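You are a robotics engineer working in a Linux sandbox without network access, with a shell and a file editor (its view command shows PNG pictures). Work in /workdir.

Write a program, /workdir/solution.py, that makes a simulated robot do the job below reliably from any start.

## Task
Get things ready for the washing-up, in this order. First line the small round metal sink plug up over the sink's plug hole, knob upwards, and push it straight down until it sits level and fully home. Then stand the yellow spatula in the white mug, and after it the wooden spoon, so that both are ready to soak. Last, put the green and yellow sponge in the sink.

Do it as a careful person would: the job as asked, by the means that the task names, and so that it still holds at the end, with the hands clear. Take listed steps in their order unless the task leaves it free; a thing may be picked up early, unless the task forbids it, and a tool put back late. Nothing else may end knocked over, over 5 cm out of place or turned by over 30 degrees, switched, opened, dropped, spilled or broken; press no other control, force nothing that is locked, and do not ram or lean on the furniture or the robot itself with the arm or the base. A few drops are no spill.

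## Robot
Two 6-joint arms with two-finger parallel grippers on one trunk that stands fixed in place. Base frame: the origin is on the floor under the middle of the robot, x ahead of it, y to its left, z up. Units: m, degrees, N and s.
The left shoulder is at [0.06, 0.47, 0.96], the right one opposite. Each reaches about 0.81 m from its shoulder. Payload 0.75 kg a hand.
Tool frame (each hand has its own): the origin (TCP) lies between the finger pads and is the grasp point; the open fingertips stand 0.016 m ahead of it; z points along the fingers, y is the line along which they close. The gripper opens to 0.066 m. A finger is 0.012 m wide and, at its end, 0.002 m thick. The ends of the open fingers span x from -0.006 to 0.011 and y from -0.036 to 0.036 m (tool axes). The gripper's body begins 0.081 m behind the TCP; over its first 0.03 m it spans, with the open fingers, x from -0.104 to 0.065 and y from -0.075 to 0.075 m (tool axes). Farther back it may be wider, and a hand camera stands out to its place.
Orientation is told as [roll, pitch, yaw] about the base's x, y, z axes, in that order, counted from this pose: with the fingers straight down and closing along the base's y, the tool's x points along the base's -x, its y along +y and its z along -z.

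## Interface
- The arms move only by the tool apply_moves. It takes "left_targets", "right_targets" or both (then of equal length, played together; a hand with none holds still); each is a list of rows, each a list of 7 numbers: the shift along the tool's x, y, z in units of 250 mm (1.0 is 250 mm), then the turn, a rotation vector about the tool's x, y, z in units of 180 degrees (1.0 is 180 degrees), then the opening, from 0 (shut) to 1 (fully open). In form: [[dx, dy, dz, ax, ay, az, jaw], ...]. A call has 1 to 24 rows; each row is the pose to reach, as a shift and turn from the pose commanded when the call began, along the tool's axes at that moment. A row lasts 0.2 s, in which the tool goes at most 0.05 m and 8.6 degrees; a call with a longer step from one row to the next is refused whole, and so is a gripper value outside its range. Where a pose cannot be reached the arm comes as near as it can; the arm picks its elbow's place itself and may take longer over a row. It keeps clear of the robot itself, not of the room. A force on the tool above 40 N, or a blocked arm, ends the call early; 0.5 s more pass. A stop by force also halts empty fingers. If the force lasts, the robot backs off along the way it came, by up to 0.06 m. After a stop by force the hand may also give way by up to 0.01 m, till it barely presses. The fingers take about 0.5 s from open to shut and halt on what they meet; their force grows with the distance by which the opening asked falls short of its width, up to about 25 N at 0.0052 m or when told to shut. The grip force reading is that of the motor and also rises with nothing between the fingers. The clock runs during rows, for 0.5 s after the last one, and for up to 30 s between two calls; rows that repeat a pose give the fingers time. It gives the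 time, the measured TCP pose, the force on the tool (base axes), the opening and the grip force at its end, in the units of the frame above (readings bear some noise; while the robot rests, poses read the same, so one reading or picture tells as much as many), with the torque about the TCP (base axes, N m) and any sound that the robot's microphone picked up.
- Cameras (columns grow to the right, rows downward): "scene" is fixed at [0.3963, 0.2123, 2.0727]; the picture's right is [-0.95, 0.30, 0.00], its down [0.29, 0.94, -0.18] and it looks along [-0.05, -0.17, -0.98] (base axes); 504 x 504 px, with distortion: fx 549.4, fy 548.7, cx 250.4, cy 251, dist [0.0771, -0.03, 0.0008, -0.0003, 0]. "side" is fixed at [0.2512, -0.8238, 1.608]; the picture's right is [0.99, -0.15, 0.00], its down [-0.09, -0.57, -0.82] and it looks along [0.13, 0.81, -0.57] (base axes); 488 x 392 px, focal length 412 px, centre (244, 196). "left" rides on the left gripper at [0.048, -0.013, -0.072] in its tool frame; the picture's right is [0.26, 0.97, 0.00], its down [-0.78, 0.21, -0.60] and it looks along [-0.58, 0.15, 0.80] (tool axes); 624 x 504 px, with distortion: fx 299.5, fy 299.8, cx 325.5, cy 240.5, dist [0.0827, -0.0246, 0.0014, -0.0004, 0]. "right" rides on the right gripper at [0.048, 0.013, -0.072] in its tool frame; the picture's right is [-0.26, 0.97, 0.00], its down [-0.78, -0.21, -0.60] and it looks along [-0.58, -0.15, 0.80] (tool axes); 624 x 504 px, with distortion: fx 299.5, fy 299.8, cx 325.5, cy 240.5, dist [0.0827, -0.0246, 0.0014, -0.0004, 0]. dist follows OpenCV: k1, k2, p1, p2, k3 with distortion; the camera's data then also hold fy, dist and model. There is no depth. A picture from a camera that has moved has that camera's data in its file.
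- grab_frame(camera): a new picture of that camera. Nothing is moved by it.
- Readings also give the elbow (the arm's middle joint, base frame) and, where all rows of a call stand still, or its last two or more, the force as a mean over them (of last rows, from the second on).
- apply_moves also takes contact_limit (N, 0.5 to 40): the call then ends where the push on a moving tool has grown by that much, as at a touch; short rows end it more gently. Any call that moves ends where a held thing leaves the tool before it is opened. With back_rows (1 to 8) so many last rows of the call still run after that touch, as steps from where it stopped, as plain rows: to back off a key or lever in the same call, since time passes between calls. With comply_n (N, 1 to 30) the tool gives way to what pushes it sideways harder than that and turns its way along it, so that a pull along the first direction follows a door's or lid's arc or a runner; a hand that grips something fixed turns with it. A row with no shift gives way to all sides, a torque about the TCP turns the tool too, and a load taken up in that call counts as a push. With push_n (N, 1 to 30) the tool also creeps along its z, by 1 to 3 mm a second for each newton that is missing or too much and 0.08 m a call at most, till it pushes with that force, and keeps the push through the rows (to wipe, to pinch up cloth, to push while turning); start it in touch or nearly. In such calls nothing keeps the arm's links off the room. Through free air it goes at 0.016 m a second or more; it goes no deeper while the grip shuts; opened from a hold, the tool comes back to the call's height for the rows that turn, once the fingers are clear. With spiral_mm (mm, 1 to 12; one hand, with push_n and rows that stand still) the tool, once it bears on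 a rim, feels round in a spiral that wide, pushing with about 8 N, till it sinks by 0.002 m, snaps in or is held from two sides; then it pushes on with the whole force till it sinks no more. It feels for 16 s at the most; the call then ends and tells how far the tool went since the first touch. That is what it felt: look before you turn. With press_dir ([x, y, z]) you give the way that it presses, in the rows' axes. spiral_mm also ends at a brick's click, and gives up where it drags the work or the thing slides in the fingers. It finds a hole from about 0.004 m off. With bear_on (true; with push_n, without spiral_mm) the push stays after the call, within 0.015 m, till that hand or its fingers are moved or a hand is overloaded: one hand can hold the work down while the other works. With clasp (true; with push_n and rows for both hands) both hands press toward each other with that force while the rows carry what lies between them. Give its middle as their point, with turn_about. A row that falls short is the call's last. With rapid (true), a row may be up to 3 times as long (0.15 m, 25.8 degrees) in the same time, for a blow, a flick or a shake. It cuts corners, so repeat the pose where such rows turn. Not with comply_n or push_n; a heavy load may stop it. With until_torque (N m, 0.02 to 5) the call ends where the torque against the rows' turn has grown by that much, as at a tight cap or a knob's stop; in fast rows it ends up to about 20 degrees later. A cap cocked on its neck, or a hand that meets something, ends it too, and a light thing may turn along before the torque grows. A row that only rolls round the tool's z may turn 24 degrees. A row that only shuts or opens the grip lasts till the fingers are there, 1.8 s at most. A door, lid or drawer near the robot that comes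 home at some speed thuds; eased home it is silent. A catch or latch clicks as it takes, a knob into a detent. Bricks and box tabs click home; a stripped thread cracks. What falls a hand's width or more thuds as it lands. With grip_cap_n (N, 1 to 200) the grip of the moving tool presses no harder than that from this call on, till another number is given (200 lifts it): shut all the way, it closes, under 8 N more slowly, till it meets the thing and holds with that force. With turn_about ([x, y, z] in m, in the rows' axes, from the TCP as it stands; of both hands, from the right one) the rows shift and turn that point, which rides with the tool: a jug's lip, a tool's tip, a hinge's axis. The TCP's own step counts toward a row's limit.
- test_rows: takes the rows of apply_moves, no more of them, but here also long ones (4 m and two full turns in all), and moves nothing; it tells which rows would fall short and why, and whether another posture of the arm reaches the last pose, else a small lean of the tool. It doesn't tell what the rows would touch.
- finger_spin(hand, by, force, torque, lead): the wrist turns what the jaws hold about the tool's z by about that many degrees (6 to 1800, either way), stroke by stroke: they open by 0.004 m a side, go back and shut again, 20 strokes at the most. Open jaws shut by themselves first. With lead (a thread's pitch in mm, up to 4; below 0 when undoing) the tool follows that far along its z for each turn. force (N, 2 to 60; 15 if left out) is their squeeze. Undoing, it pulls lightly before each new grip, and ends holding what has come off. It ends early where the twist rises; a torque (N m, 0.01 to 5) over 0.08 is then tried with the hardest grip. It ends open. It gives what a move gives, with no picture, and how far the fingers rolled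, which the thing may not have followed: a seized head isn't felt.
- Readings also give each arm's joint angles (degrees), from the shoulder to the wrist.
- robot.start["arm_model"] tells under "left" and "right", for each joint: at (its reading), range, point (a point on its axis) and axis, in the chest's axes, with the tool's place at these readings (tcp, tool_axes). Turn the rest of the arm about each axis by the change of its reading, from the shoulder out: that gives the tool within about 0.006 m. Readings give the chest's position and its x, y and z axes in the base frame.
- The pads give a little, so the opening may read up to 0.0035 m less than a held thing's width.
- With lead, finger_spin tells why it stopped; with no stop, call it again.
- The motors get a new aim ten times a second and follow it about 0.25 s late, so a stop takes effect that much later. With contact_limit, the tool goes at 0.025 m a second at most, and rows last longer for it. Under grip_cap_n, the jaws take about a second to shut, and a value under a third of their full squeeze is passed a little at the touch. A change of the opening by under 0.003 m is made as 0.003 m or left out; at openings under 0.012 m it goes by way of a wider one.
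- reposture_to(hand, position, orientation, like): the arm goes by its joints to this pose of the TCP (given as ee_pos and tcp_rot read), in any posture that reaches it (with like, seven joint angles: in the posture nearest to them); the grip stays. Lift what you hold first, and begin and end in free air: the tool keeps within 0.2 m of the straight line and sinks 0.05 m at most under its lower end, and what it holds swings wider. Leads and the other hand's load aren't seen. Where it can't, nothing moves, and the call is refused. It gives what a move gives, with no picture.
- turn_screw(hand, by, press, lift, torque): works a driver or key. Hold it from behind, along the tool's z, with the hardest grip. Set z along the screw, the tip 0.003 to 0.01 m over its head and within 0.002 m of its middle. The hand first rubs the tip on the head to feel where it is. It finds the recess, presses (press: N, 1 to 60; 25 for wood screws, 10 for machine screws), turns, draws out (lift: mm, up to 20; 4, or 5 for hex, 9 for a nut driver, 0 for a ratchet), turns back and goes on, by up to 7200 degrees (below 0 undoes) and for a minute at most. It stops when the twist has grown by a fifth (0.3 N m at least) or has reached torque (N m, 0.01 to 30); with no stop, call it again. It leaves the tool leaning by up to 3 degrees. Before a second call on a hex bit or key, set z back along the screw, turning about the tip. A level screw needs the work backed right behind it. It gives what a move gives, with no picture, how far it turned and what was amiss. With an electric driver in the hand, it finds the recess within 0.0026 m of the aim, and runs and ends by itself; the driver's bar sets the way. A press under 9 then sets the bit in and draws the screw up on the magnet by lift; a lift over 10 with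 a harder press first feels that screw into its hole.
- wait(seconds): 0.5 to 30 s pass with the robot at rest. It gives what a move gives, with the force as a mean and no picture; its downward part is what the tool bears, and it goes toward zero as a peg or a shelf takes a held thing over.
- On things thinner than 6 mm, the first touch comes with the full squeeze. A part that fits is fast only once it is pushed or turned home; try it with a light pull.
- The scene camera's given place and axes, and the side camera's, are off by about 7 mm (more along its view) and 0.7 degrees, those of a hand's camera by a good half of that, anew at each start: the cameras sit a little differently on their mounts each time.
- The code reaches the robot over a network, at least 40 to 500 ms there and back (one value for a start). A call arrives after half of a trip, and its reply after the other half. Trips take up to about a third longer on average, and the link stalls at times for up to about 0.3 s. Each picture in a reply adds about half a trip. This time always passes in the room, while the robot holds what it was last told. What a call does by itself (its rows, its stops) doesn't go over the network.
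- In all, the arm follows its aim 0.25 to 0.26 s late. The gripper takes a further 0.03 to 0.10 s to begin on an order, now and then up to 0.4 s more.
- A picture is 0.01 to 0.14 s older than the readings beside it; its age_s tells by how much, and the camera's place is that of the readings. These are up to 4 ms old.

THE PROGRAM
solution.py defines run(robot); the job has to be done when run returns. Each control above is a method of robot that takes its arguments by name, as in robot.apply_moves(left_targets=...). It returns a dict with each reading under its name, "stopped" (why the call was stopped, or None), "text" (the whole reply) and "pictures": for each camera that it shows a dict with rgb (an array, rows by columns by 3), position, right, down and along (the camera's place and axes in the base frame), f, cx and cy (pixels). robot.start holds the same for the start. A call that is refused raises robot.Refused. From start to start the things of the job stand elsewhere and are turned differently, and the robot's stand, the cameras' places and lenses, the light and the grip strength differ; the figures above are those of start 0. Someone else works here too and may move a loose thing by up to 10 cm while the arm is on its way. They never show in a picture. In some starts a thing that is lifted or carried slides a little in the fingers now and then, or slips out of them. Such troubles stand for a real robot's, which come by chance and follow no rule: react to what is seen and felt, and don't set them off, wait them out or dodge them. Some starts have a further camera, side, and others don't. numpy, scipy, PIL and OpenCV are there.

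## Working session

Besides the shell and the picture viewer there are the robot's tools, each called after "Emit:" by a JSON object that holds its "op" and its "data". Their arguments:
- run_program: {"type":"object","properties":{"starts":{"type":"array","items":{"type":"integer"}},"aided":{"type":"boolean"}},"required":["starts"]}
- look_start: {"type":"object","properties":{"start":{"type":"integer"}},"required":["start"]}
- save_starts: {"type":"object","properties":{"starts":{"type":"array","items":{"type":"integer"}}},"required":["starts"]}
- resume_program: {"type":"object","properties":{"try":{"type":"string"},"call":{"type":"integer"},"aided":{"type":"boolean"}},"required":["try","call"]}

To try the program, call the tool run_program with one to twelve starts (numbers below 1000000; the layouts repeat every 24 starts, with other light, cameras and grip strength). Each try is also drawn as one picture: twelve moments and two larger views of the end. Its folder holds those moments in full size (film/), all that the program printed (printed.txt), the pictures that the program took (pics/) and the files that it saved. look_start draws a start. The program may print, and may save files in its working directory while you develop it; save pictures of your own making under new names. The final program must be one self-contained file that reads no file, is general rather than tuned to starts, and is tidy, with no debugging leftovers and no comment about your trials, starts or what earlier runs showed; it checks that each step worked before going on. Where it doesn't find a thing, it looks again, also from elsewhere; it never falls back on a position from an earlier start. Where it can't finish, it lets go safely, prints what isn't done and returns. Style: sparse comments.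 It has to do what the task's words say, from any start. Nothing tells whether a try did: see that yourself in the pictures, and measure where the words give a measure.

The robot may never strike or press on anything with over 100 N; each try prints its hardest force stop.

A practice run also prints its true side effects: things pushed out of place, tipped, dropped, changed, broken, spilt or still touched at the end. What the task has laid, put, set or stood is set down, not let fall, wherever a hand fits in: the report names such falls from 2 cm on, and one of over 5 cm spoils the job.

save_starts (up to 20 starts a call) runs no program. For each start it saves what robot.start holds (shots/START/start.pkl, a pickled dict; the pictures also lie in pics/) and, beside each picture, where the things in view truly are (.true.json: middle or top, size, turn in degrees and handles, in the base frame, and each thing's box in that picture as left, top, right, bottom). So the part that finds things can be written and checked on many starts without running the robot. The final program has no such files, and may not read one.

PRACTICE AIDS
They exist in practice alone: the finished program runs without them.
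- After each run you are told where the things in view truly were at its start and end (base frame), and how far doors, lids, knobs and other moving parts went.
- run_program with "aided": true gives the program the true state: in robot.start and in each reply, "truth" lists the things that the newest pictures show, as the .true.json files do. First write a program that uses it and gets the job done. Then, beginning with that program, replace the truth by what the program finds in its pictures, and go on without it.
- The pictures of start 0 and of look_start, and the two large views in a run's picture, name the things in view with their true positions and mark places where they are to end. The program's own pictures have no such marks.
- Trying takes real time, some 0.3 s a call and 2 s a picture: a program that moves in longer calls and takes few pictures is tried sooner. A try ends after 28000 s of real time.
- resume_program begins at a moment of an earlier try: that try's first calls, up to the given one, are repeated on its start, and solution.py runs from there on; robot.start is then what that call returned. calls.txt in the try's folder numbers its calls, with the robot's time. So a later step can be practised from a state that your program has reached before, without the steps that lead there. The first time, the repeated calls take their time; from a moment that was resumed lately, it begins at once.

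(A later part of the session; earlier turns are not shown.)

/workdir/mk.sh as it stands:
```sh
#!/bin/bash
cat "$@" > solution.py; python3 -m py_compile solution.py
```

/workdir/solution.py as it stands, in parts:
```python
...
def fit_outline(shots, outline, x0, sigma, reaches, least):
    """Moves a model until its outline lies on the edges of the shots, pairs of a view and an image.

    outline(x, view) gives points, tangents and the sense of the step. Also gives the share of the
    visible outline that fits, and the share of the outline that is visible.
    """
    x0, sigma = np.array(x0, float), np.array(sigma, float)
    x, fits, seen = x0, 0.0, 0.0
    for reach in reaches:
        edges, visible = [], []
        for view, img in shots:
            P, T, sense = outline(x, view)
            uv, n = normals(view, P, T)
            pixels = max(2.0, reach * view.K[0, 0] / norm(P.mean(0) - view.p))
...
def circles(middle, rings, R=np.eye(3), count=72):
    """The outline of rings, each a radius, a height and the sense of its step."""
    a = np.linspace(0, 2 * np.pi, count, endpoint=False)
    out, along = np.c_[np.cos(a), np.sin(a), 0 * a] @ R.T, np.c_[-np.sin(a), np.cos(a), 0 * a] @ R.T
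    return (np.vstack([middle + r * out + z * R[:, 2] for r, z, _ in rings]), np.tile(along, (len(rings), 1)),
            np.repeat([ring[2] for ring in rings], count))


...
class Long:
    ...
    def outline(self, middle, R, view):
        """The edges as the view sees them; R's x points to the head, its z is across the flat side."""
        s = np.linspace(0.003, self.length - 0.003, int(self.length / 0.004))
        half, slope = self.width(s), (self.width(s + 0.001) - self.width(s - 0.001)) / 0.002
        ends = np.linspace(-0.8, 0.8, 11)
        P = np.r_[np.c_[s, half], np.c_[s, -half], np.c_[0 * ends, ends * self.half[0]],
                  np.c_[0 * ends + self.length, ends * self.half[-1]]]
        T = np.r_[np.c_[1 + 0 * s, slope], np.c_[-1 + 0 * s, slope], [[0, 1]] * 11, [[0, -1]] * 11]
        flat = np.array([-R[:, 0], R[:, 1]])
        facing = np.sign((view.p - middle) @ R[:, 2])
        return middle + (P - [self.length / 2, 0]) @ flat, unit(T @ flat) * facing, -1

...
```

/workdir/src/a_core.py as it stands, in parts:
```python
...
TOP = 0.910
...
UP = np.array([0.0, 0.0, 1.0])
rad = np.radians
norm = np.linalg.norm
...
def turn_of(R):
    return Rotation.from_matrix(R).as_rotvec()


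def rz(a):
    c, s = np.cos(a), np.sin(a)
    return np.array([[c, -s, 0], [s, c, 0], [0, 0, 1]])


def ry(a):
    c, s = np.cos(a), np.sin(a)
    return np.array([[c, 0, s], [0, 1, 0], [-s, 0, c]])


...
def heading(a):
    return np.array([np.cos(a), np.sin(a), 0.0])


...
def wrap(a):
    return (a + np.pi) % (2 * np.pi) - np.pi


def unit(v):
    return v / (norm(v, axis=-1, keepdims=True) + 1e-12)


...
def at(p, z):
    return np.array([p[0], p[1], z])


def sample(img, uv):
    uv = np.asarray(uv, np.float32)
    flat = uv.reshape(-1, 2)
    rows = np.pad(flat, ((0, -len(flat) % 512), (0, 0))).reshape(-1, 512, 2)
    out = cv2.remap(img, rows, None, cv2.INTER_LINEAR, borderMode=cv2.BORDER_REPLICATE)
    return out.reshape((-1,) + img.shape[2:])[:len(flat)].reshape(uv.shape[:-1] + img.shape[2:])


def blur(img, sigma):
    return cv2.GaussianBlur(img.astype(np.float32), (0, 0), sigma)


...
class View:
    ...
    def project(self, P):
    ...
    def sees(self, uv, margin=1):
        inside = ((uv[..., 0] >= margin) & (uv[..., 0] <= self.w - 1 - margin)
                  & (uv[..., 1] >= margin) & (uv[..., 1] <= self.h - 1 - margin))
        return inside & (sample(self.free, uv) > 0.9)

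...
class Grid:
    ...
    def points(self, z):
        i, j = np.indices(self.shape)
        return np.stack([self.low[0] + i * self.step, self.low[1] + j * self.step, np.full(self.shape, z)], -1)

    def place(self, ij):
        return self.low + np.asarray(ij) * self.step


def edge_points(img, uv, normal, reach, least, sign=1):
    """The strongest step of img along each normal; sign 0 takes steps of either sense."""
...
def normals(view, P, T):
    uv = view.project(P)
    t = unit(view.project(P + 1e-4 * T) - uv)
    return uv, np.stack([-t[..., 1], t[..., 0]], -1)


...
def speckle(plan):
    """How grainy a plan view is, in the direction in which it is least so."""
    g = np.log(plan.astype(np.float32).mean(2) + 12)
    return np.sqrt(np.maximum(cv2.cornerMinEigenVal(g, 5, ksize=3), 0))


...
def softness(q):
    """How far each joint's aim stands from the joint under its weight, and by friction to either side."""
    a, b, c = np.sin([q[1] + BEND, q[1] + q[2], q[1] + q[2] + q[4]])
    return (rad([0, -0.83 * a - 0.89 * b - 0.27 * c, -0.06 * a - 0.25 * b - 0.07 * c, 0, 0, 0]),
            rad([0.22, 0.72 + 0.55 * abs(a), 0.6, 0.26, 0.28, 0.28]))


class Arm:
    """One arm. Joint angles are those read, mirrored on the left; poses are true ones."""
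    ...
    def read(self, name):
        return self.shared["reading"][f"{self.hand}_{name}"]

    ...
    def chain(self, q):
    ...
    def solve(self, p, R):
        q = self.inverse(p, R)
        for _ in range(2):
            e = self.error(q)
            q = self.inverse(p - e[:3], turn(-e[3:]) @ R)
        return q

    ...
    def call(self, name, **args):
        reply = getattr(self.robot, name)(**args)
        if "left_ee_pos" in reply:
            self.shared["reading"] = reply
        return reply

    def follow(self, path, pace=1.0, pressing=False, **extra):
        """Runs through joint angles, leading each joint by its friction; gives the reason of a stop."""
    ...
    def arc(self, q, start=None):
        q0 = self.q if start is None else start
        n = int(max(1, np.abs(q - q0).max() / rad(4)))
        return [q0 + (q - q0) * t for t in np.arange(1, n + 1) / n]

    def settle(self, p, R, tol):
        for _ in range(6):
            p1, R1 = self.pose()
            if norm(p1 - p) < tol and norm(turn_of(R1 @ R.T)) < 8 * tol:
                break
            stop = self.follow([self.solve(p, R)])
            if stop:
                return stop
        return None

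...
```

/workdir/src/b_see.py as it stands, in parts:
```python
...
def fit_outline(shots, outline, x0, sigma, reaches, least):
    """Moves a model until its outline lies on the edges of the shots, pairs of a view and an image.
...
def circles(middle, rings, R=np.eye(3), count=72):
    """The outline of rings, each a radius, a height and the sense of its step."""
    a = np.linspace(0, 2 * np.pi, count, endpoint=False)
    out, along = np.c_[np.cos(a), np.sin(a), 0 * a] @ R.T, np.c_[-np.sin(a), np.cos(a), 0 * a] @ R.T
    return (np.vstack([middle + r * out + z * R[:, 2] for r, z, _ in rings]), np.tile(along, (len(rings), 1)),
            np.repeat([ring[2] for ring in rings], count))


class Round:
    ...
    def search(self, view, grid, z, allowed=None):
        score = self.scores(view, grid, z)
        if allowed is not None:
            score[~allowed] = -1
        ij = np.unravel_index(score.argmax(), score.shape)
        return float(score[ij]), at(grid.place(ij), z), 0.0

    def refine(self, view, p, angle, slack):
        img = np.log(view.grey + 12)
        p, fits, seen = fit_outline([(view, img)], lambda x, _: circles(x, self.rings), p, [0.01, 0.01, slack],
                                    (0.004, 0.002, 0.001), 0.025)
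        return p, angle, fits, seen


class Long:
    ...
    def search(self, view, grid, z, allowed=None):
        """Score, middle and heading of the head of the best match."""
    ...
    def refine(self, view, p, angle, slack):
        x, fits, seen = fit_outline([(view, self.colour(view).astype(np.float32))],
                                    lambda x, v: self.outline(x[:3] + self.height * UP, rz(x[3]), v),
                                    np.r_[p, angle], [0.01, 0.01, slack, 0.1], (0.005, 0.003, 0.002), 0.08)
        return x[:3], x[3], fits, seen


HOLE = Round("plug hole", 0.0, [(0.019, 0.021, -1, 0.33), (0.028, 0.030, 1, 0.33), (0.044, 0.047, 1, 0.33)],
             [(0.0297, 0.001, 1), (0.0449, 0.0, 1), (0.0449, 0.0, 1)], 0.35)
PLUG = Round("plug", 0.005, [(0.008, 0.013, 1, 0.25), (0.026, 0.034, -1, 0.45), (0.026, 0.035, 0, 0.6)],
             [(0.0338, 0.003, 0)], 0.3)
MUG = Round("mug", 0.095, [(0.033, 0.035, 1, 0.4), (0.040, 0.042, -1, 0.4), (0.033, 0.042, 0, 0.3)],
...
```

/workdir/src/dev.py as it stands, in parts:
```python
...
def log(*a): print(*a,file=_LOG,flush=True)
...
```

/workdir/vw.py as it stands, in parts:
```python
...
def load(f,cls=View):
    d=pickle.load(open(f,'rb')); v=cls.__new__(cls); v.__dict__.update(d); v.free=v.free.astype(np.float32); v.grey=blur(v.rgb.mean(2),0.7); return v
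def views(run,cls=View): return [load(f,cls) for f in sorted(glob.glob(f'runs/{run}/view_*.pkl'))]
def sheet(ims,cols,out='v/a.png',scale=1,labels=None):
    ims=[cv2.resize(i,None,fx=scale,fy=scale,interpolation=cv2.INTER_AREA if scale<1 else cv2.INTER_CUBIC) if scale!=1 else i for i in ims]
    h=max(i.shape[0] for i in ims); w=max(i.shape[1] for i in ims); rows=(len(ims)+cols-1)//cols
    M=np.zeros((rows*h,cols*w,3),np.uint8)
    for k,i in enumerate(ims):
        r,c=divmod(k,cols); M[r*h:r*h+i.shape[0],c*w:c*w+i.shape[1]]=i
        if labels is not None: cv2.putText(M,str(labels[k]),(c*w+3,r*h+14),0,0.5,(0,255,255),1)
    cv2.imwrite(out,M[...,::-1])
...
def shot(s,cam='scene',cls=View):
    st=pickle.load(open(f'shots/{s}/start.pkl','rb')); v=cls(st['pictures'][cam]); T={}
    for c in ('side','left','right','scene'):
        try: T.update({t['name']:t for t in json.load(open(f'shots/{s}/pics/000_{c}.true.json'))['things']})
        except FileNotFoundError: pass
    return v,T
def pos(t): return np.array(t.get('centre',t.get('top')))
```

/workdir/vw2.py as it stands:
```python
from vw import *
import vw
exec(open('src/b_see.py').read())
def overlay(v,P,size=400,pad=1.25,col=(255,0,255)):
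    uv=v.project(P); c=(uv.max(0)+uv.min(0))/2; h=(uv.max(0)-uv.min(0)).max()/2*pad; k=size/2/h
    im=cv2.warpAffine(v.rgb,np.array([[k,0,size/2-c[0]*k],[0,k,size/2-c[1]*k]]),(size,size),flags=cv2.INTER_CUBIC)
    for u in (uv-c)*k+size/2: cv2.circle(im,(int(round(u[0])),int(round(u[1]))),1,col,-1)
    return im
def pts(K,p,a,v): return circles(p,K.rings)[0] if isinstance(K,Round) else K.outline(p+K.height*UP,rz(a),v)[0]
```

```bash
cd /workdir && cat > src/exp6.py <<'E'
def run(robot):
    sh={'reading':robot.start}; R=Arm(robot,'right',sh)
    q=rad([-10,20,60,5,60,10]); R.follow(R.arc(q)); aimq=R.q+softness(R.q)[0]+R.lead
    out={}
    for name,ts in (('ease',(0.6,0.9,1)),('one',(1,)),('rep',(1,1,1,1)),('lin',(0.25,0.5,0.75,1))):
        for size in (0.3,1.0):
            lag=[]
            for sgn in (1,-1):
                for k in range(8):
                    d=sgn*rad([0.5,-0.5,1,0.7,-0.7,0.7])*(size if k else 4)
                    p0,R0=R.chain(aimq)[:2]
                    rows=[[*map(float,R0.T@(p-p0)/0.25),*map(float,turn_of(R0.T@Rr)/np.pi),1.0] for p,Rr in (R.chain(aimq+d*t)[:2] for t in ts)]
                    R.call('apply_moves',right_targets=rows); aimq=aimq+d
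                    lag.append(np.degrees(aimq-R.q))
            lag=np.array(lag).reshape(2,8,6); out[name,size]=lag
            log(name,size,'gap/2',np.round((lag[0,1:].mean(0)-lag[1,1:].mean(0))/2,2),'sd',np.round(lag[:,1:].std(1).mean(0),2))
    _pk.dump(out,open('lag.pkl','wb'))
E
./mk.sh src/a_core.py src/b_see.py src/c_room.py src/d_job.py src/dev.py src/exp6.py; head -c 700 runs/007_start3/calls.txt; sed -n 40,42p runs/007_start3/calls.txt
```

```text
1 1.7 s apply_moves
2 5.0 s apply_moves
3 6.3 s wait
4 6.5 s grab_frame
5 14.6 s apply_moves
6 15.8 s wait
7 16.1 s grab_frame
8 20.0 s apply_moves
9 21.2 s wait
10 21.5 s grab_frame
11 26.9 s apply_moves
12 28.2 s wait
13 28.4 s grab_frame
14 32.1 s apply_moves
15 33.4 s wait
16 33.7 s grab_frame
17 37.1 s apply_moves
18 38.4 s wait
19 38.6 s grab_frame
20 41.3 s apply_moves
21 42.6 s apply_moves
22 43.9 s wait
23 44.1 s grab_frame
24 46.1 s apply_moves
25 47.4 s apply_moves
26 48.8 s apply_moves
27 50.2 s apply_moves
28 51.5 s apply_moves
29 52.9 s apply_moves
30 54.5 s apply_moves
31 55.8 s apply_moves
32 57.2 s apply_moves
33 58.4 s wait
34 58.7 s grab_frame
35 60.4 s apply_moves
36 61.740 65.3 s grab_frame
41 69.4 s apply_moves
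42 70.8 s apply_moves
```

Emit:
{"op": "run_program", "data": {"starts": [3], "aided": true}}

```text
start 3: the program ran to its end; ended at 180 s after 129 calls; force stops 0; side effects: none; picture: runs/008_start3/film.png
truly, at the start (base frame, m): plug middle [0.261, -0.051, 0.923], turned -78.0 degrees; kitchen sink plug hole top [0.573, -0.21, 0.74], turned -90.0 degrees; spatula middle [0.351, 0.293, 0.913], turned 95.0 degrees; mug middle [0.45, 0.208, 0.957], turned 90.0 degrees; wooden spoon middle [0.261, 0.155, 0.918], turned 91.0 degrees; sponge middle [0.263, -0.38, 0.926]; sink bowl inside top [0.543, -0.21, 0.74], turned -90.0 degrees; kettle lid middle [0.621, 0.265, 1.125], turned to -0.0 degrees (shut 0.0, open 82.0); tap spout middle [0.7, -0.21, 1.182], turned to 0.0 degrees (shut 0.0, open 60.0); kettle switch middle [0.523, 0.213, 0.948], turned to 0.0 degrees (shut 0.0, open 14.0); kettle middle [0.62, 0.237, 1.024], turned -90.0 degrees
truly, at the end (base frame, m): plug middle [0.261, -0.051, 0.923], turned -78.0 degrees; kitchen sink plug hole top [0.573, -0.21, 0.74], turned -90.0 degrees; spatula middle [0.351, 0.293, 0.913], turned 95.0 degrees; mug middle [0.45, 0.208, 0.957], turned 90.0 degrees; wooden spoon middle [0.261, 0.155, 0.918], turned 91.0 degrees; sponge middle [0.263, -0.38, 0.926]; sink bowl inside top [0.543, -0.21, 0.74], turned -90.0 degrees; washing-up liquid middle [0.75, -0.53, 1.022], turned -80.0 degrees; tap lever middle [0.778, -0.27, 0.982], turned to 0.0 degrees (shut 0.0, open 40.0); tap spout middle [0.7, -0.21, 1.182], turned to 0.0 degrees (shut 0.0, open 60.0); kettle lid middle [0.621, 0.265, 1.125], turned to -0.0 degrees (shut 0.0, open 82.0); kettle switch middle [0.523, 0.213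, 0.948], turned to 0.0 degrees (shut 0.0, open 14.0); kettle middle [0.62, 0.237, 1.024], turned -90.0 degrees
truly, parts that move: kettle lid turns from 0 (shut) to 82 (open) degrees: -0 at the start, -0 to -0 on the way, -0 at the end; tap spout turns from 0 (shut) to 60 (open) degrees: 0 at the start, 0 to 0 on the way, 0 at the end; kettle switch turns from 0 (shut) to 14 (open) degrees: 0 at the start, 0 to 0 on the way, 0 at the end; tap lever turns from 0 (shut) to 40 (open) degrees: 0 at the start, 0 to 0 on the way, 0 at the end
```

```bash
cd /workdir && grep -v "^    mv" runs/008_start3/log.txt | cut -c1-220; python3 -c "
import pickle,numpy as np
np.set_printoptions(precision=2,suppress=True,linewidth=200)
o=pickle.load(open('runs/008_start3/lag.pkl','rb'))
for k in (('ease',0.3),('one',1.0),('rep',0.3)): print(k); print(o[k].reshape(16,6).T[[1,2,4]])"
```

```text
ease 0.3 gap/2 [ 0.08 -0.98  0.25  0.29 -0.02 -0.01] sd [0.06 0.14 0.21 0.19 0.14 0.12]
ease 1.0 gap/2 [ 0.17 -1.06  0.29  0.26  0.03  0.16] sd [0.1  0.13 0.23 0.12 0.18 0.13]
one 0.3 gap/2 [ 0.21 -1.06  0.28  0.24  0.    0.23] sd [0.08 0.13 0.22 0.14 0.16 0.14]
one 1.0 gap/2 [ 0.16 -1.19  0.6   0.24 -0.22  0.24] sd [0.08 0.1  0.15 0.15 0.16 0.14]
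rep 0.3 gap/2 [ 0.12 -0.92  0.19  0.21 -0.08  0.14] sd [0.07 0.13 0.24 0.18 0.17 0.15]
rep 1.0 gap/2 [ 0.2  -0.99  0.23  0.2  -0.06  0.13] sd [0.07 0.17 0.3  0.14 0.23 0.11]
lin 0.3 gap/2 [ 0.12 -0.99  0.27  0.27 -0.07  0.06] sd [0.06 0.1  0.2  0.14 0.2  0.12]
lin 1.0 gap/2 [ 0.1  -1.04  0.3   0.34 -0.01 -0.05] sd [0.06 0.11 0.21 0.15 0.17 0.14]
('ease', 0.3)
[[-2.52 -2.6  -2.65 -2.7  -2.38 -2.2  -2.32 -2.42 -0.38 -0.34 -0.55 -0.56 -0.46 -0.41 -0.64 -0.59]
 [ 0.36  0.43  0.56  0.54 -0.05 -0.15  0.14  0.44 -0.37 -0.48 -0.25 -0.09 -0.35 -0.35 -0.06 -0.08]
 [ 0.27  0.25  0.16  0.13  0.41  0.63  0.29  0.    0.38  0.38  0.31  0.21  0.42  0.33  0.17  0.26]]
('one', 1.0)
[[-2.57 -2.66 -2.56 -2.67 -2.53 -2.52 -2.6  -2.82 -0.76 -0.26 -0.3  -0.16 -0.22 -0.14 -0.46 -0.21]
 [ 0.82  0.37  0.42  0.54  0.15  0.44  0.33  0.83 -0.66 -0.74 -0.65 -0.79 -0.79 -0.82 -0.57 -0.89]
 [-0.24  0.39  0.36  0.08  0.47 -0.04  0.34 -0.15  0.77  0.79  0.75  0.54  0.53  0.59  0.66  0.72]]
('rep', 0.3)
[[-2.22 -2.36 -2.28 -2.38 -2.48 -2.57 -2.58 -2.69 -0.63 -0.5  -0.52 -0.51 -0.77 -0.77 -0.78 -0.63]
 [-0.28  0.02 -0.13  0.09  0.32  0.55  0.46  0.63 -0.22 -0.34 -0.2  -0.35  0.23  0.13  0.03 -0.23]
 [ 0.54  0.32  0.44  0.39  0.22  0.01  0.33  0.09  0.66  0.6   0.39  0.42  0.11  0.15  0.53  0.68]]
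```

```bash
cd /workdir && python3 - <<'E'
s=open('src/a_core.py').read()
s=s.replace("rad([0.22, 0.72 + 0.55 * abs(a), 0.6, 0.26, 0.28, 0.28])","rad([0.17, 0.67 + 0.5 * abs(a), 0.42, 0.23, 0.12, 0.15])")
s=s.replace('''            if norm(p1 - p) < tol and norm(turn_of(R1 @ R.T)) < 8 * tol:
                break
            stop = self.follow([self.solve(p, R)])''','''            twisted = norm(turn_of(R1 @ R.T)) > rad(1.5)
            if norm(p1 - p) < tol and not twisted:
                break
            stop = self.follow([self.solve(p, R if twisted else R1)])''')
open('src/a_core.py','w').write(s)
E
tail -8 runs/007_start3/calls.txt
cat > src/exp7.py <<'E'
def run(robot):
    sh={'reading':robot.start}
    R=Arm.__new__(Arm); R.robot,R.hand,R.shared=robot,'right',sh
    HT=np.array([0.573,-0.21,0.74]); back=-unit(at(HT-[0.06,-0.47,0],0))
    def axes(): return Rotation.from_euler('xyz',R.read('tcp_rot'),degrees=True).as_matrix()@ry(np.pi)
    def off(tag):
        t={t['name']:t for t in robot.grab_frame(camera='right')['truth']}['plug']; d=np.array(t['centre'])-HT; log(tag,'TRUE',d*1000,'tilt',t['tilt'],'tcp',R.read('ee_pos'),'F',R.read('contact_force'),'w',R.read('width')); return d
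    def shift(v): s=axes().T@v/0.25; R.call('apply_moves',right_targets=[[*map(float,s*t),0,0,0,0] for t in (0.5,1,1)])
    R.call('wait',seconds=0.5); off('start')
    for n in (4,12,20,26,30):
        R.call('apply_moves',right_targets=[[0]*7]*10,push_n=n,press_dir=[float(x) for x in axes().T@unit(-UP+0.2*back)]); d=off('push %d'%n)
        if norm(d[:2])>0.001: shift(-at(d,0)); off(' shifted')
    for k in range(5): shift(0.01*UP); off('up')
E
./mk.sh src/a_core.py src/b_see.py src/c_room.py src/d_job.py src/dev.py src/exp7.py
```

```text
110 148.1 s apply_moves
111 149.4 s apply_moves
112 150.8 s apply_moves
113 151.0 s grab_frame
114 169.1 s apply_moves
115 169.4 s grab_frame
116 171.1 s apply_moves
117 171.3 s grab_frame
```

Emit:
{"op": "resume_program", "data": {"try": "007_start3", "call": 112, "aided": true}}

```text
start 3: the program ran to its end; ended at 184 s after 32 calls; force stops 1, the hardest at 41 N; side effects: run sink drain1 plug is still touched; picture: runs/009_start3/film.png
truly, at the start (base frame, m): plug middle [0.261, -0.051, 0.923], turned -78.0 degrees; kitchen sink plug hole top [0.573, -0.21, 0.74], turned -90.0 degrees; spatula middle [0.351, 0.293, 0.913], turned 95.0 degrees; mug middle [0.45, 0.208, 0.957], turned 90.0 degrees; wooden spoon middle [0.261, 0.155, 0.918], turned 91.0 degrees; sponge middle [0.263, -0.38, 0.926]; sink bowl inside top [0.543, -0.21, 0.74], turned -90.0 degrees; kettle lid middle [0.621, 0.265, 1.125], turned to -0.0 degrees (shut 0.0, open 82.0); tap spout middle [0.7, -0.21, 1.182], turned to 0.0 degrees (shut 0.0, open 60.0); kettle switch middle [0.523, 0.213, 0.948], turned to 0.0 degrees (shut 0.0, open 14.0); kettle middle [0.62, 0.237, 1.024], turned -90.0 degrees
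truly, at the end (base frame, m): plug middle [0.569, -0.211, 0.786], turned -116.0 degrees; kitchen sink plug hole top [0.573, -0.21, 0.74], turned -90.0 degrees; spatula middle [0.351, 0.293, 0.913], turned 95.0 degrees; mug middle [0.45, 0.208, 0.957], turned 90.0 degrees; wooden spoon middle [0.261, 0.155, 0.918], turned 91.0 degrees; sponge middle [0.263, -0.38, 0.926]; sink bowl inside top [0.543, -0.21, 0.74], turned -90.0 degrees; tap lever middle [0.778, -0.27, 0.982], turned to 0.0 degrees (shut 0.0, open 40.0); tap spout middle [0.7, -0.21, 1.182], turned to 0.0 degrees (shut 0.0, open 60.0); washing-up liquid middle [0.75, -0.53, 1.022], turned -80.0 degrees; top kitchen unit drawer middle [0.478, 0.207, 0.79], slid to 0.0 (shut 0.0, open 0.475)
truly, parts that move: kettle lid turns from 0 (shut) to 82 (open) degrees: -0 at the start, -0 to -0 on the way, -0 at the end; tap spout turns from 0 (shut) to 60 (open) degrees: 0 at the start, 0 to 0 on the way, 0 at the end; kettle switch turns from 0 (shut) to 14 (open) degrees: 0 at the start, 0 to 0 on the way, 0 at the end; top kitchen unit drawer slides from 0 (shut) to 475 (open) mm: 0 at the start, 0 to 0 on the way, 0 at the end; tap lever turns from 0 (shut) to 40 (open) degrees: 0 at the start, 0 to 0 on the way, 0 at the end; second kitchen unit drawer slides from 0 (shut) to 475 (open) mm: 0 at the start, 0 to 0 on the way, 0 at the end; kitchen unit sink cupboard door turns from 0 (shut) to 94 (open) degrees: 0 at the start, 0 to 0 on the way, 0 at the end
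```

```bash
cd /workdir && cat $(ls -d runs/* | tail -1)/log.txt | cut -c1-220
```

```text
start TRUE [ 2.  2. 19.] tilt 1 tcp [0.576, -0.2028, 0.7747] F [-17.9, -11.4, 1.9] w 0.019
push 4 TRUE [ 4.  3. 13.] tilt 0 tcp [0.5779, -0.2012, 0.7687] F [-6.4, -3.7, 8.3] w 0.019
 shifted TRUE [ 4.  3. 13.] tilt 0 tcp [0.5771, -0.2015, 0.7687] F [22.2, 11.6, 4.9] w 0.019
push 12 TRUE [ 4.  3. 13.] tilt 0 tcp [0.5769, -0.2012, 0.7683] F [9.1, 4.2, 15.2] w 0.019
 shifted TRUE [ 3.  2. 13.] tilt 0 tcp [0.5757, -0.2011, 0.7684] F [21.9, 12.2, 9.9] w 0.019
push 20 TRUE [ 2.  2. 13.] tilt 0 tcp [0.5747, -0.2012, 0.7633] F [9.5, 5.2, 24.3] w 0.0186
 shifted TRUE [ 3.  2. 13.] tilt 0 tcp [0.5746, -0.2011, 0.7632] F [18.1, 9.7, 22.0] w 0.0186
push 26 TRUE [ 3.  2. 13.] tilt 0 tcp [0.5755, -0.2007, 0.7629] F [13.4, 7.7, 34.0] w 0.0186
 shifted TRUE [ 3.  2. 13.] tilt 0 tcp [0.5753, -0.2005, 0.763] F [21.5, 12.8, 27.9] w 0.0186
      | stopped in row 3 (right hand): the force on the tool passed its limit at 41 N (the readings are from after the stop); the commanded pose is now the measured one
push 30 TRUE [ 3.  2. 13.] tilt 0 tcp [0.575, -0.2002, 0.7632] F [2.2, 1.9, 2.2] w 0.0186
 shifted TRUE [ 3.  2. 14.] tilt 1 tcp [0.5748, -0.2001, 0.7634] F [17.3, 9.5, 1.1] w 0.0186
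up TRUE [ 1.  1. 14.] tilt 0 tcp [0.5725, -0.2016, 0.7632] F [17.8, 9.8, -6.2] w 0.0186
up TRUE [-3. -1. 16.] tilt 1 tcp [0.5692, -0.2037, 0.7658] F [14.4, 9.1, -9.5] w 0.0186
up TRUE [-3. -1. 27.] tilt 1 tcp [0.5697, -0.204, 0.7768] F [15.6, 8.6, -8.7] w 0.0186
up TRUE [-4. -1. 36.] tilt 1 tcp [0.5687, -0.2044, 0.786] F [12.8, 7.3, -9.5] w 0.0186
up TRUE [-4. -1. 46.] tilt 1 tcp [0.5678, -0.2048, 0.7956] F [10.1, 6.8, -7.7] w 0.0186
```

```bash
cd /workdir && cat > t17.py <<'E'
from vw2 import *
V=views('005_start8'); U=views('006_start0'); ims=[]
RINGS=[(0.0338,0.003,0),(0.0270,0.0062,0),(0.0052,0.0085,0),(0.0098,0.0195,0),(0.0098,0.0245,0),(0.0075,0.027,0)]
for v,p in ((V[3],[0.31,-0.188,0.907]),(V[6],[0.311,-0.189,0.909]),(V[5],[0.311,-0.189,0.909]),(U[7],[0.3479,-0.0719,0.9141]),(V[4],[0.3105,-0.189,0.909]),(U[21],[0.6365,-0.231,0.74])):
    if v is not U[21]: p=PLUG.refine(v,np.array(p),0,0.005)[0]
    print(p); ims.append(overlay(v,circles(np.array(p),RINGS,count=48)[0],560,1.1))
sheet(ims,3)
E
python3 t17.py
```

```text
[ 0.3096 -0.1882  0.9071]
[ 0.3116 -0.1897  0.9095]
[ 0.3113 -0.1891  0.9101]
[ 0.3477 -0.0718  0.9135]
[ 0.3114 -0.1908  0.9086]
[0.6365, -0.231, 0.74]
```

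View /workdir/v/a.png

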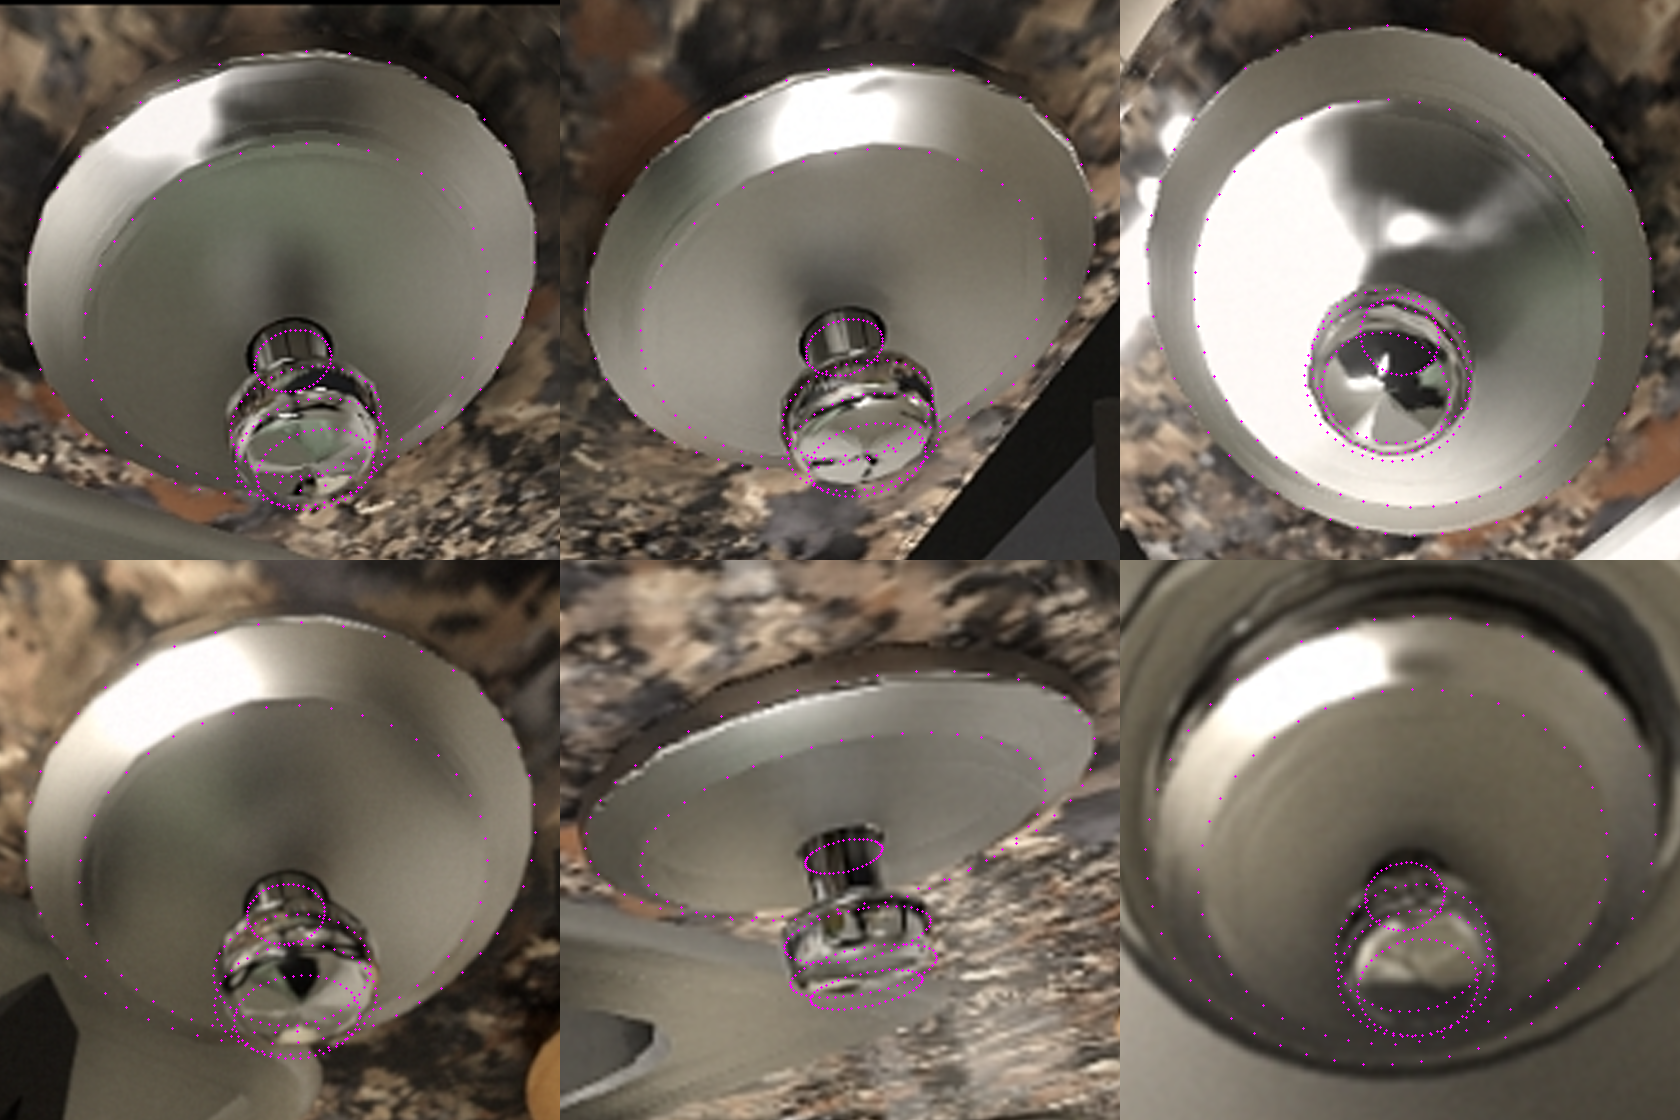

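```bash
cd /workdir && sed -i 's/\[(0.0338, 0.003, 0)\]/[(0.0334, 0.0047, 0)]/' src/b_see.py && cat > t18.py <<'E'
from vw2 import *
V=views('005_start8'); U=views('006_start0')
RINGS=[(0.0334,0.0047,0),(0.0268,0.008,0),(0.0098,0.021,0)]
def match(v,p,span=0.012):
    a,b=np.gradient(np.log(v.grey+12)); P,T,_=circles(p,RINGS); uv,n=normals(v,P,T)
    G=Grid(p-span,p+span,0.0007); S=G.points(p[2])-p; uv=v.project(P+S[:,:,None]); gx,gy=sample(b,uv),sample(a,uv)
    sc=(((gx*n[:,0]+gy*n[:,1])**2-(gx*n[:,1]-gy*n[:,0])**2)/(gx*gx+gy*gy+0.02**2)*v.sees(uv)).mean(-1)
    ij=np.unravel_index(sc.argmax(),sc.shape); return sc[ij],S[ij]*1000
h0=np.array([0.631,-0.2305,0.74])
for v,h,tag in [(U[k],h0,k) for k in (15,16,17,18,19,20,21)]+[(U[22],np.array([0.6351,-0.2322,0.74]),'scene'),(U[0],np.array([0.6351,-0.2322,0.74]),'bare scene'),(U[12],h0,'bare'),(V[9],np.array([0.6163,-0.2707,0.7456]),'bare')]:
    x,f,s=fit_outline([(v,np.log(v.grey+12))],lambda x,_:circles(x,[(0.0449,0,1)]),h,[0.01,0.01,0.003],(0.004,0.002,0.001),0.025)
    G=Grid(h-0.07,h+0.07,0.0015); a=PLUG.search(v,G,x[2]); b=HOLE.search(v,G,x[2])
    print(tag,'flange',x,'%.2f %.2f'%(f,s),'plug %.2f'%a[0],(a[1]-x)[:2]*1000,'hole %.2f'%b[0],'match',match(v,x))
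E
python3 t18.py
```

```text
15 flange [ 0.6306 -0.2286  0.7397] 0.94 0.65 plug 0.43 [-5.1151 -4.4292] hole 0.18 match (np.float64(0.3195255376057586), array([ 2.7, -3.6,  0. ]))
16 flange [ 0.6306 -0.2288  0.7398] 0.91 0.65 plug 0.42 [-5.0955 -2.7483] hole 0.17 match (np.float64(0.3236149709651684), array([ 2. , -2.9,  0. ]))
17 flange [ 0.6309 -0.2285  0.7396] 0.83 0.58 plug 0.42 [-2.4195 -3.0276] hole 0.19 match (np.float64(0.2826206659535809), array([ 3.4, -1.5,  0. ]))
18 flange [ 0.6309 -0.2288  0.7398] 0.78 0.56 plug 0.34 [-0.8584 -2.7222] hole 0.21 match (np.float64(0.2767601674900555), array([ 4.8, -1.5,  0. ]))
19 flange [ 0.6308 -0.2286  0.7398] 0.87 0.74 plug 0.33 [ 0.7011 -2.902 ] hole 0.25 match (np.float64(0.41581462447816553), array([ 4.8, -0.8,  0. ]))
20 flange [ 0.6302 -0.2289  0.7405] 0.94 0.97 plug 0.42 [-1.7216 -2.6125] hole 0.29 match (np.float64(0.5309458018829397), array([ 6.2, -1.5,  0. ]))
21 flange [ 0.6293 -0.2295  0.742 ] 0.90 1.00 plug 0.48 [ 0.7096 -3.5266] hole 0.25 match (np.float64(0.5404145547895484), array([ 4.8, -2.2,  0. ]))
scene flange [ 0.6354 -0.2315  0.7406] 1.00 1.00 plug 0.60 [ 4.7259 -3.2381] hole 0.37 match (np.float64(0.7639365672272644), array([ 4.8, -1.5,  0. ]))
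bare scene flange [ 0.6354 -0.2314  0.741 ] 1.00 1.00 plug 0.31 [-4.3423 10.1609] hole 0.85 match (np.float64(0.6994238827729902), array([-4.3, -5.7,  0. ]))
bare flange [ 0.6307 -0.2305  0.7399] 0.43 0.49 plug 0.26 [9.7889 5.0049] hole 0.56 match (np.float64(0.4032207909131409), array([-1.5, -5. ,  0. ]))
bare flange [ 0.6147 -0.271   0.7483] 1.00 1.00 plug 0.31 [ 9.6062 -0.7208] hole 0.64 match (np.float64(0.5652340368982961), array([-1.5,  2.7,  0. ]))
```

```bash
cd /workdir && cat > src/b_see.py <<'E'


# ---------------------------------------------------------------- finding things

def ramp(x, low, high):
    return np.clip((x - low) / (high - low), 0, 1)


def stone_tone(view, grid):
    """The usual log colour of the worktop, against which other colours are judged."""
    plan, ok = view.plan(grid, TOP)
    ok &= cv2.erode((speckle(plan) > 0.06).astype(np.uint8), np.ones((7, 7), np.uint8)) > 0
    return np.median(np.log(blur(plan, 1.5) + 8)[ok], axis=0) if ok.sum() > 200 else None


def hues(view):
    g = np.log(blur(view.rgb, 0.6) + 8) - view.tone.astype(np.float32)
    return g[..., 0] - g[..., 1], g[..., 2] - g[..., 1], g[..., 1]


def yellow(view):
    red, blue, light = hues(view)
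    return ramp(-blue, 0.2, 0.6) * ramp(-red, -0.25, -0.08) * ramp(red, -0.55, -0.35) * ramp(light, -0.3, 0.1)


def wooden(view):
    red, blue, light = hues(view)
    return ramp(red, 0.0, 0.09) * ramp(red - blue, 0.12, 0.32) * ramp(blue, -0.9, -0.65) * ramp(light, -0.4, 0.1)


def green(view):
    red, blue, light = hues(view)
    return ramp(-red, 0.25, 0.5) * ramp(-blue, -0.35, -0.15) * ramp(blue, -1.0, -0.7) * ramp(light, -1.2, -0.8)


def fit_outline(shots, outline, x0, sigma, reaches, least):
    """Moves a model until its outline lies on the edges of the shots, pairs of a view and an image.

    outline(x, view) gives points, tangents and the sense of the step. Also gives the share of the
    visible outline that fits, and the share of the outline that is visible.
    """
    x0, sigma = np.array(x0, float), np.array(sigma, float)
    x, fits, seen = x0, 0.0, 0.0
    for reach in reaches:
        edges, visible = [], []
        for view, img in shots:
            P, T, sense = outline(x, view)
            uv, n = normals(view, P, T)
            pixels = max(2.0, reach * view.K[0, 0] / norm(P.mean(0) - view.p))
            e, ok = edge_points(img, uv, n, pixels, least, sense)
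            visible.append(view.sees(uv, 3) & view.sees(e, 3))
            edges.append((view, e, n, ok & visible[-1]))

        def misfit(x):
            off = [((e - view.project(outline(x, view)[0])) * n).sum(1)[ok] for view, e, n, ok in edges]
            return np.concatenate(off)

        def weighted(x):
            off, soft = misfit(x), max(0.7, pixels / 4)
            return np.r_[np.sign(off) * soft * np.sqrt(np.log1p((off / soft) ** 2)), (x - x0) / sigma]

        visible = np.concatenate(visible)
        if sum(edge[3].sum() for edge in edges) < 8:
            return x0, 0.0, visible.mean()
        x = least_squares(weighted, x, x_scale=sigma, max_nfev=20).x
        fits, seen = (np.abs(misfit(x)) < max(1.0, pixels / 2.5)).sum() / visible.sum(), visible.mean()
    return x, fits, seen


def circles(middle, rings, R=np.eye(3), count=72):
    """The outline of rings, each a radius, a height and the sense of its step."""
    a = np.linspace(0, 2 * np.pi, count, endpoint=False)
    out, along = np.c_[np.cos(a), np.sin(a), 0 * a] @ R.T, np.c_[-np.sin(a), np.cos(a), 0 * a] @ R.T
    return (np.vstack([middle + r * out + z * R[:, 2] for r, z, _ in rings]), np.tile(along, (len(rings), 1)),
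            np.repeat([ring[2] for ring in rings], count))


class Round:
    """A round thing, known by the bands in which the brightness rises (1), falls (-1) or just steps (0)."""

    step, length = 0.002, 0.1

    def __init__(self, name, height, bands, rings, least):
        self.name, self.height, self.bands, self.rings, self.least = name, height, bands, rings, least

    def scores(self, view, grid, z):
        plan, ok = view.plan(grid, z + self.height)
        a, b = np.gradient(blur(np.log(plan.astype(np.float32).mean(2) + 12), 0.0012 / grid.step))
        size = np.hypot(a, b) + 13 * grid.step
        a, b = a / size * ok, b / size * ok
        h = int(0.05 / grid.step)
        i, j = np.mgrid[-h:h + 1, -h:h + 1]
        r, t = np.hypot(i, j) * grid.step, np.arctan2(j, i)
        signed, plain = np.zeros(r.shape), np.zeros(r.shape)
        for inner, outer, sense, weight in self.bands:
            w = ramp(r, inner - grid.step, inner) * ramp(-r, -outer - grid.step, -outer)
            signed += w / w.sum() * weight * sense
            plain += w / w.sum() * weight * (sense == 0)
        parts = ((a, signed * np.cos(t)), (b, signed * np.sin(t)),
                 (a * a - b * b, plain * np.cos(2 * t)), (2 * a * b, plain * np.sin(2 * t)))
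        return sum(cv2.filter2D(f, -1, k.astype(np.float32), borderType=cv2.BORDER_CONSTANT) for f, k in parts)

    def search(self, view, grid, z, allowed=True):
        """Score and foot of the best match, and no heading."""
        score = np.where(allowed, self.scores(view, grid, z), -1)
        ij = np.unravel_index(score.argmax(), score.shape)
        return float(score[ij]), at(grid.place(ij), z), 0.0

    def refine(self, view, p, angle, slack):
        p, fits, seen = fit_outline([(view, np.log(view.grey + 12))], lambda x, _: circles(x, self.rings), p,
                                    [0.01, 0.01, slack], (0.004, 0.002, 0.001), 0.025)
        return p, angle, fits, seen


class Plug(Round):
    PROFILE = [(0.0334, 0.0047, 0), (0.0268, 0.008, 0), (0.0098, 0.021, 0)]

    def match(self, view, p, span):
        """Score and foot of the place near p where rim, crease and knob lie best along edges."""
        down, right = np.gradient(np.log(view.grey + 12))
        P, T, _ = circles(p, self.PROFILE, count=48)
        n = normals(view, P, T)[1]
        shifts = Grid((-span, -span), (span, span), 0.0007).points(0).reshape(-1, 3)
        uv = view.project(P + shifts[:, None])
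        a, b = sample(right, uv), sample(down, uv)
        across, along = a * n[:, 0] + b * n[:, 1], a * n[:, 1] - b * n[:, 0]
        score = ((across ** 2 - along ** 2) / (a * a + b * b + 0.02 ** 2) * view.sees(uv)).mean(1)
        return float(score.max()), p + shifts[score.argmax()]

    def search(self, view, grid, z, allowed=True):
        score, found = np.where(allowed, self.scores(view, grid, z), -1).astype(np.float32), []
        for _ in range(4):
            i, j = np.unravel_index(score.argmax(), score.shape)
            fine, p = self.match(view, at(grid.place((i, j)), z), 0.008)
            found.append(((float(score[i, j]) + fine) / 2, p, 0.0))
            cv2.circle(score, (int(j), int(i)), int(0.015 / grid.step), -1, -1)
        return max(found, key=lambda f: f[0])


class Long:
    """A flat lying thing, known by its colour and by its half width along its length, head first."""

    step = 0.003

    def __init__(self, name, height, colour, table, least):
        self.name, self.height, self.colour, self.least = name, height, colour, least
        self.s, self.half = np.array(table, float).T / 1000
        self.length = self.s[-1]

    def width(self, s):
        return np.interp(s, self.s, self.half)

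    def template(self, angle, step):
        h = int((self.length / 2 + 0.025) / step)
        i, j = np.mgrid[-h:h + 1, -h:h + 1] * step
        s = self.length / 2 - (i * np.cos(angle) + j * np.sin(angle))
        out = np.maximum(np.abs(j * np.cos(angle) - i * np.sin(angle)) - self.width(s),
                         np.maximum(-s, s - self.length))
        weight = np.minimum(1, 0.012 / self.width(s))
        inside, around = ramp(-out, 0, step) * weight, ramp(out, step, 2 * step) * ramp(-out, -0.014, -0.011)
        return (inside / inside.sum()).astype(np.float32), (around / around.sum()).astype(np.float32)

    def search(self, view, grid, z, allowed=True):
        """Score, middle of the foot and heading of the head of the best match."""
        plan, ok = view.plan(grid, z + self.height, self.colour(view))
        within, without = (plan - 0.4) * ok, (plan - 0.6) * ok

        def best(angles):
            found = []
            for angle in angles:
                inside, around = self.template(angle, grid.step)
                score = np.where(allowed, cv2.filter2D(within, -1, inside, borderType=cv2.BORDER_CONSTANT)
                                 - 0.67 * cv2.filter2D(without, -1, around, borderType=cv2.BORDER_CONSTANT), -1)
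                ij = np.unravel_index(score.argmax(), score.shape)
                found.append((float(score[ij]), at(grid.place(ij), z), float(wrap(angle))))
            return max(found, key=lambda f: f[0])

        angle = best(rad(np.arange(0, 360, 5)))[2]
        return best([angle + rad(a + b) for a in (0, 180) for b in np.arange(-3, 3.1, 1)])

    def outline(self, middle, R, view):
        """The edges as the view sees them; R's x points to the head, its z is across the flat side."""
        s = np.linspace(0.003, self.length - 0.003, int(self.length / 0.004))
        half, slope = self.width(s), (self.width(s + 0.001) - self.width(s - 0.001)) / 0.002
        ends = np.linspace(-0.8, 0.8, 11)
        P = np.r_[np.c_[s, half], np.c_[s, -half], np.c_[0 * ends, ends * self.half[0]],
                  np.c_[0 * ends + self.length, ends * self.half[-1]]]
        T = np.r_[np.c_[1 + 0 * s, slope], np.c_[-1 + 0 * s, slope], [[0, 1]] * 11, [[0, -1]] * 11]
        flat = np.array([-R[:, 0], R[:, 1]])
        facing = np.sign((view.p - middle) @ R[:, 2])
        return middle + (P - [self.length / 2, 0]) @ flat, unit(T @ flat) * facing, -1

    def refine(self, view, p, angle, slack):
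        x, fits, seen = fit_outline([(view, self.colour(view))],
                                    lambda x, v: self.outline(x[:3] + self.height * UP, rz(x[3]), v),
                                    np.r_[p, angle], [0.01, 0.01, slack, 0.1], (0.005, 0.003, 0.002), 0.08)
        return x[:3], x[3], fits, seen

    def balls(self, middle, R):
        s = np.linspace(0.015, self.length - 0.008, int(self.length / 0.02))
        return np.c_[middle + np.outer(self.length / 2 - s, R[:, 0]), self.width(s)]


HOLE = Round("plug hole", 0.0, [(0.019, 0.021, -1, 0.33), (0.028, 0.030, 1, 0.33), (0.044, 0.047, 1, 0.33)],
             [(0.0449, 0.0, 1)], 0.35)
PLUG = Plug("plug", 0.005, [(0.008, 0.013, 1, 0.25), (0.026, 0.034, -1, 0.45), (0.026, 0.035, 0, 0.6)],
            [(0.0334, 0.0047, 0)], 0.35)
MUG = Round("mug", 0.095, [(0.033, 0.035, 1, 0.4), (0.040, 0.042, -1, 0.4), (0.033, 0.042, 0, 0.3)],
            [(0.0353, 0.095, 1), (0.040, 0.095, -1)], 0.38)
SPATULA = Long("spatula", 0.004, yellow, [(0, 16), (6, 22), (63, 22), (68, 16), (69, 8), (174, 6), (179, 11),
                                          (189, 15), (199, 11), (204, 3)], 0.5)
SPOON = Long("spoon", 0.007, wooden, [(0, 3), (4, 10), (12, 17), (26, 22.5), (43, 24.5), (60, 22.5), (74, 17),
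                                      (82, 10), (88, 6), (299, 6)], 0.55)
SPONGE = Long("sponge", 0.032, green, [(0, 30.5), (91, 30.5)], 0.5)
E
cat > t19.py <<'E'
from vw2 import *
o=[]
for s in range(40):
    v,T=shot(s); h=pos(T['kitchen sink plug hole']); G=Grid(h+[-0.42,-0.45,0],h+[0.2,0.65,0],0.002); P=G.points(0)-h; al=(P[...,0]>-0.365)&~((abs(P[...,1])<0.168)&(P[...,0]>-0.215))&(norm(G.points(0)[...,:2]-pos(T['mug'])[:2],axis=-1)>0.085)
    a=PLUG.search(v,G,TOP,al); b=PLUG.search(v,G,TOP,al&(norm(G.points(TOP)-a[1],axis=-1)>0.05)); o.append('%d:%.2f/%.2f(%d)'%(s,a[0],b[0],norm((a[1]-pos(T['plug']))[:2])*1000))
print(*o)
for run,ks,c in (('005_start8',(1,2,3,5,6),[0.311,-0.189,0.91]),('006_start0',(5,6,7),[0.348,-0.072,0.91]),('007_start3',(5,6,7),[0.26,-0.0485,0.91])):
    V=views(run); c=np.array(c)
    for k in ks:
        G=Grid(c-0.2,c+0.2,0.002); a=PLUG.search(V[k],G,TOP); b=PLUG.search(V[k],G,TOP,norm(G.points(TOP)-a[1],axis=-1)>0.05); print(run,k,'%.2f/%.2f'%(a[0],b[0]),(a[1]-c)*1000,PLUG.refine(V[k],a[1],0,0.003))
E
python3 t19.py
```

```text
0:0.69/0.33(22) 1:0.76/0.30(11) 2:0.43/0.29(3) 3:0.73/0.32(2) 4:0.51/0.33(10) 5:0.56/0.28(9) 6:0.84/0.30(4) 7:0.53/0.34(7) 8:0.69/0.30(12) 9:0.62/0.30(24) 10:0.75/0.32(24) 11:0.74/0.40(6) 12:0.78/0.31(1) 13:0.73/0.37(12) 14:0.64/0.31(20) 15:0.76/0.33(7) 16:0.67/0.30(18) 17:0.80/0.36(20) 18:0.64/0.28(1) 19:0.80/0.33(9) 20:0.68/0.34(11) 21:0.71/0.36(6) 22:0.70/0.36(14) 23:0.77/0.33(24) 24:0.71/0.35(16) 25:0.70/0.35(3) 26:0.61/0.30(18) 27:0.44/0.26(10) 28:0.77/0.30(21) 29:0.85/0.29(6) 30:0.67/0.31(25) 31:0.61/0.32(11) 32:0.47/0.32(17) 33:0.69/0.31(14) 34:0.69/0.34(14) 35:0.82/0.31(20) 36:0.65/0.34(11) 37:0.72/0.31(26) 38:0.58/0.36(9) 39:0.62/0.45(18)
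005_start8 1 0.55/0.22 [-0.9 -1.6  0. ] (array([ 0.3096, -0.191 ,  0.9128]), 0, np.float64(0.9166666666666666), np.float64(1.0))
005_start8 2 0.59/0.29 [ 1. -1.  0.] (array([ 0.3124, -0.1898,  0.9098]), 0, np.float64(0.8611111111111112), np.float64(1.0))
005_start8 3 0.38/0.24 [-4.3 -0.9  0. ] (array([ 0.3088, -0.189 ,  0.9066]), 0, np.float64(0.6666666666666666), np.float64(1.0))
005_start8 5 0.65/0.22 [-0.4  0.3  0. ] (array([ 0.311 , -0.1886,  0.91  ]), 0, np.float64(0.875), np.float64(1.0))
005_start8 6 0.47/0.27 [ 1.7 -3.   0. ] (array([ 0.3122, -0.1908,  0.9089]), 0, np.float64(0.75), np.float64(1.0))
006_start0 5 0.39/0.24 [1. 1. 0.] (array([ 0.3481, -0.0722,  0.9143]), 0, np.float64(0.7551020408163265), np.float64(0.6805555555555556))
006_start0 6 0.46/0.24 [1.1 1.1 0. ] (array([ 0.3473, -0.0726,  0.9143]), 0, np.float64(0.8888888888888888), np.float64(1.0))
006_start0 7 0.41/0.28 [-0.2  0.3  0. ] (array([ 0.3471, -0.0724,  0.9128]), 0, np.float64(0.6111111111111112), np.float64(1.0))
007_start3 5 0.41/0.23 [-1. -1.  0.] (array([ 0.2594, -0.049 ,  0.9092]), 0, np.float64(0.8936170212765957), np.float64(0.6527777777777778))
007_start3 6 0.43/0.26 [-0.9 -1.   0. ] (array([ 0.2594, -0.049 ,  0.9087]), 0, np.float64(0.9344262295081968), np.float64(0.8472222222222222))
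007_start3 7 0.43/0.26 [-0.9 -1.7  0. ] (array([ 0.259 , -0.0492,  0.9092]), 0, np.float64(0.9), np.float64(0.9722222222222222))
```

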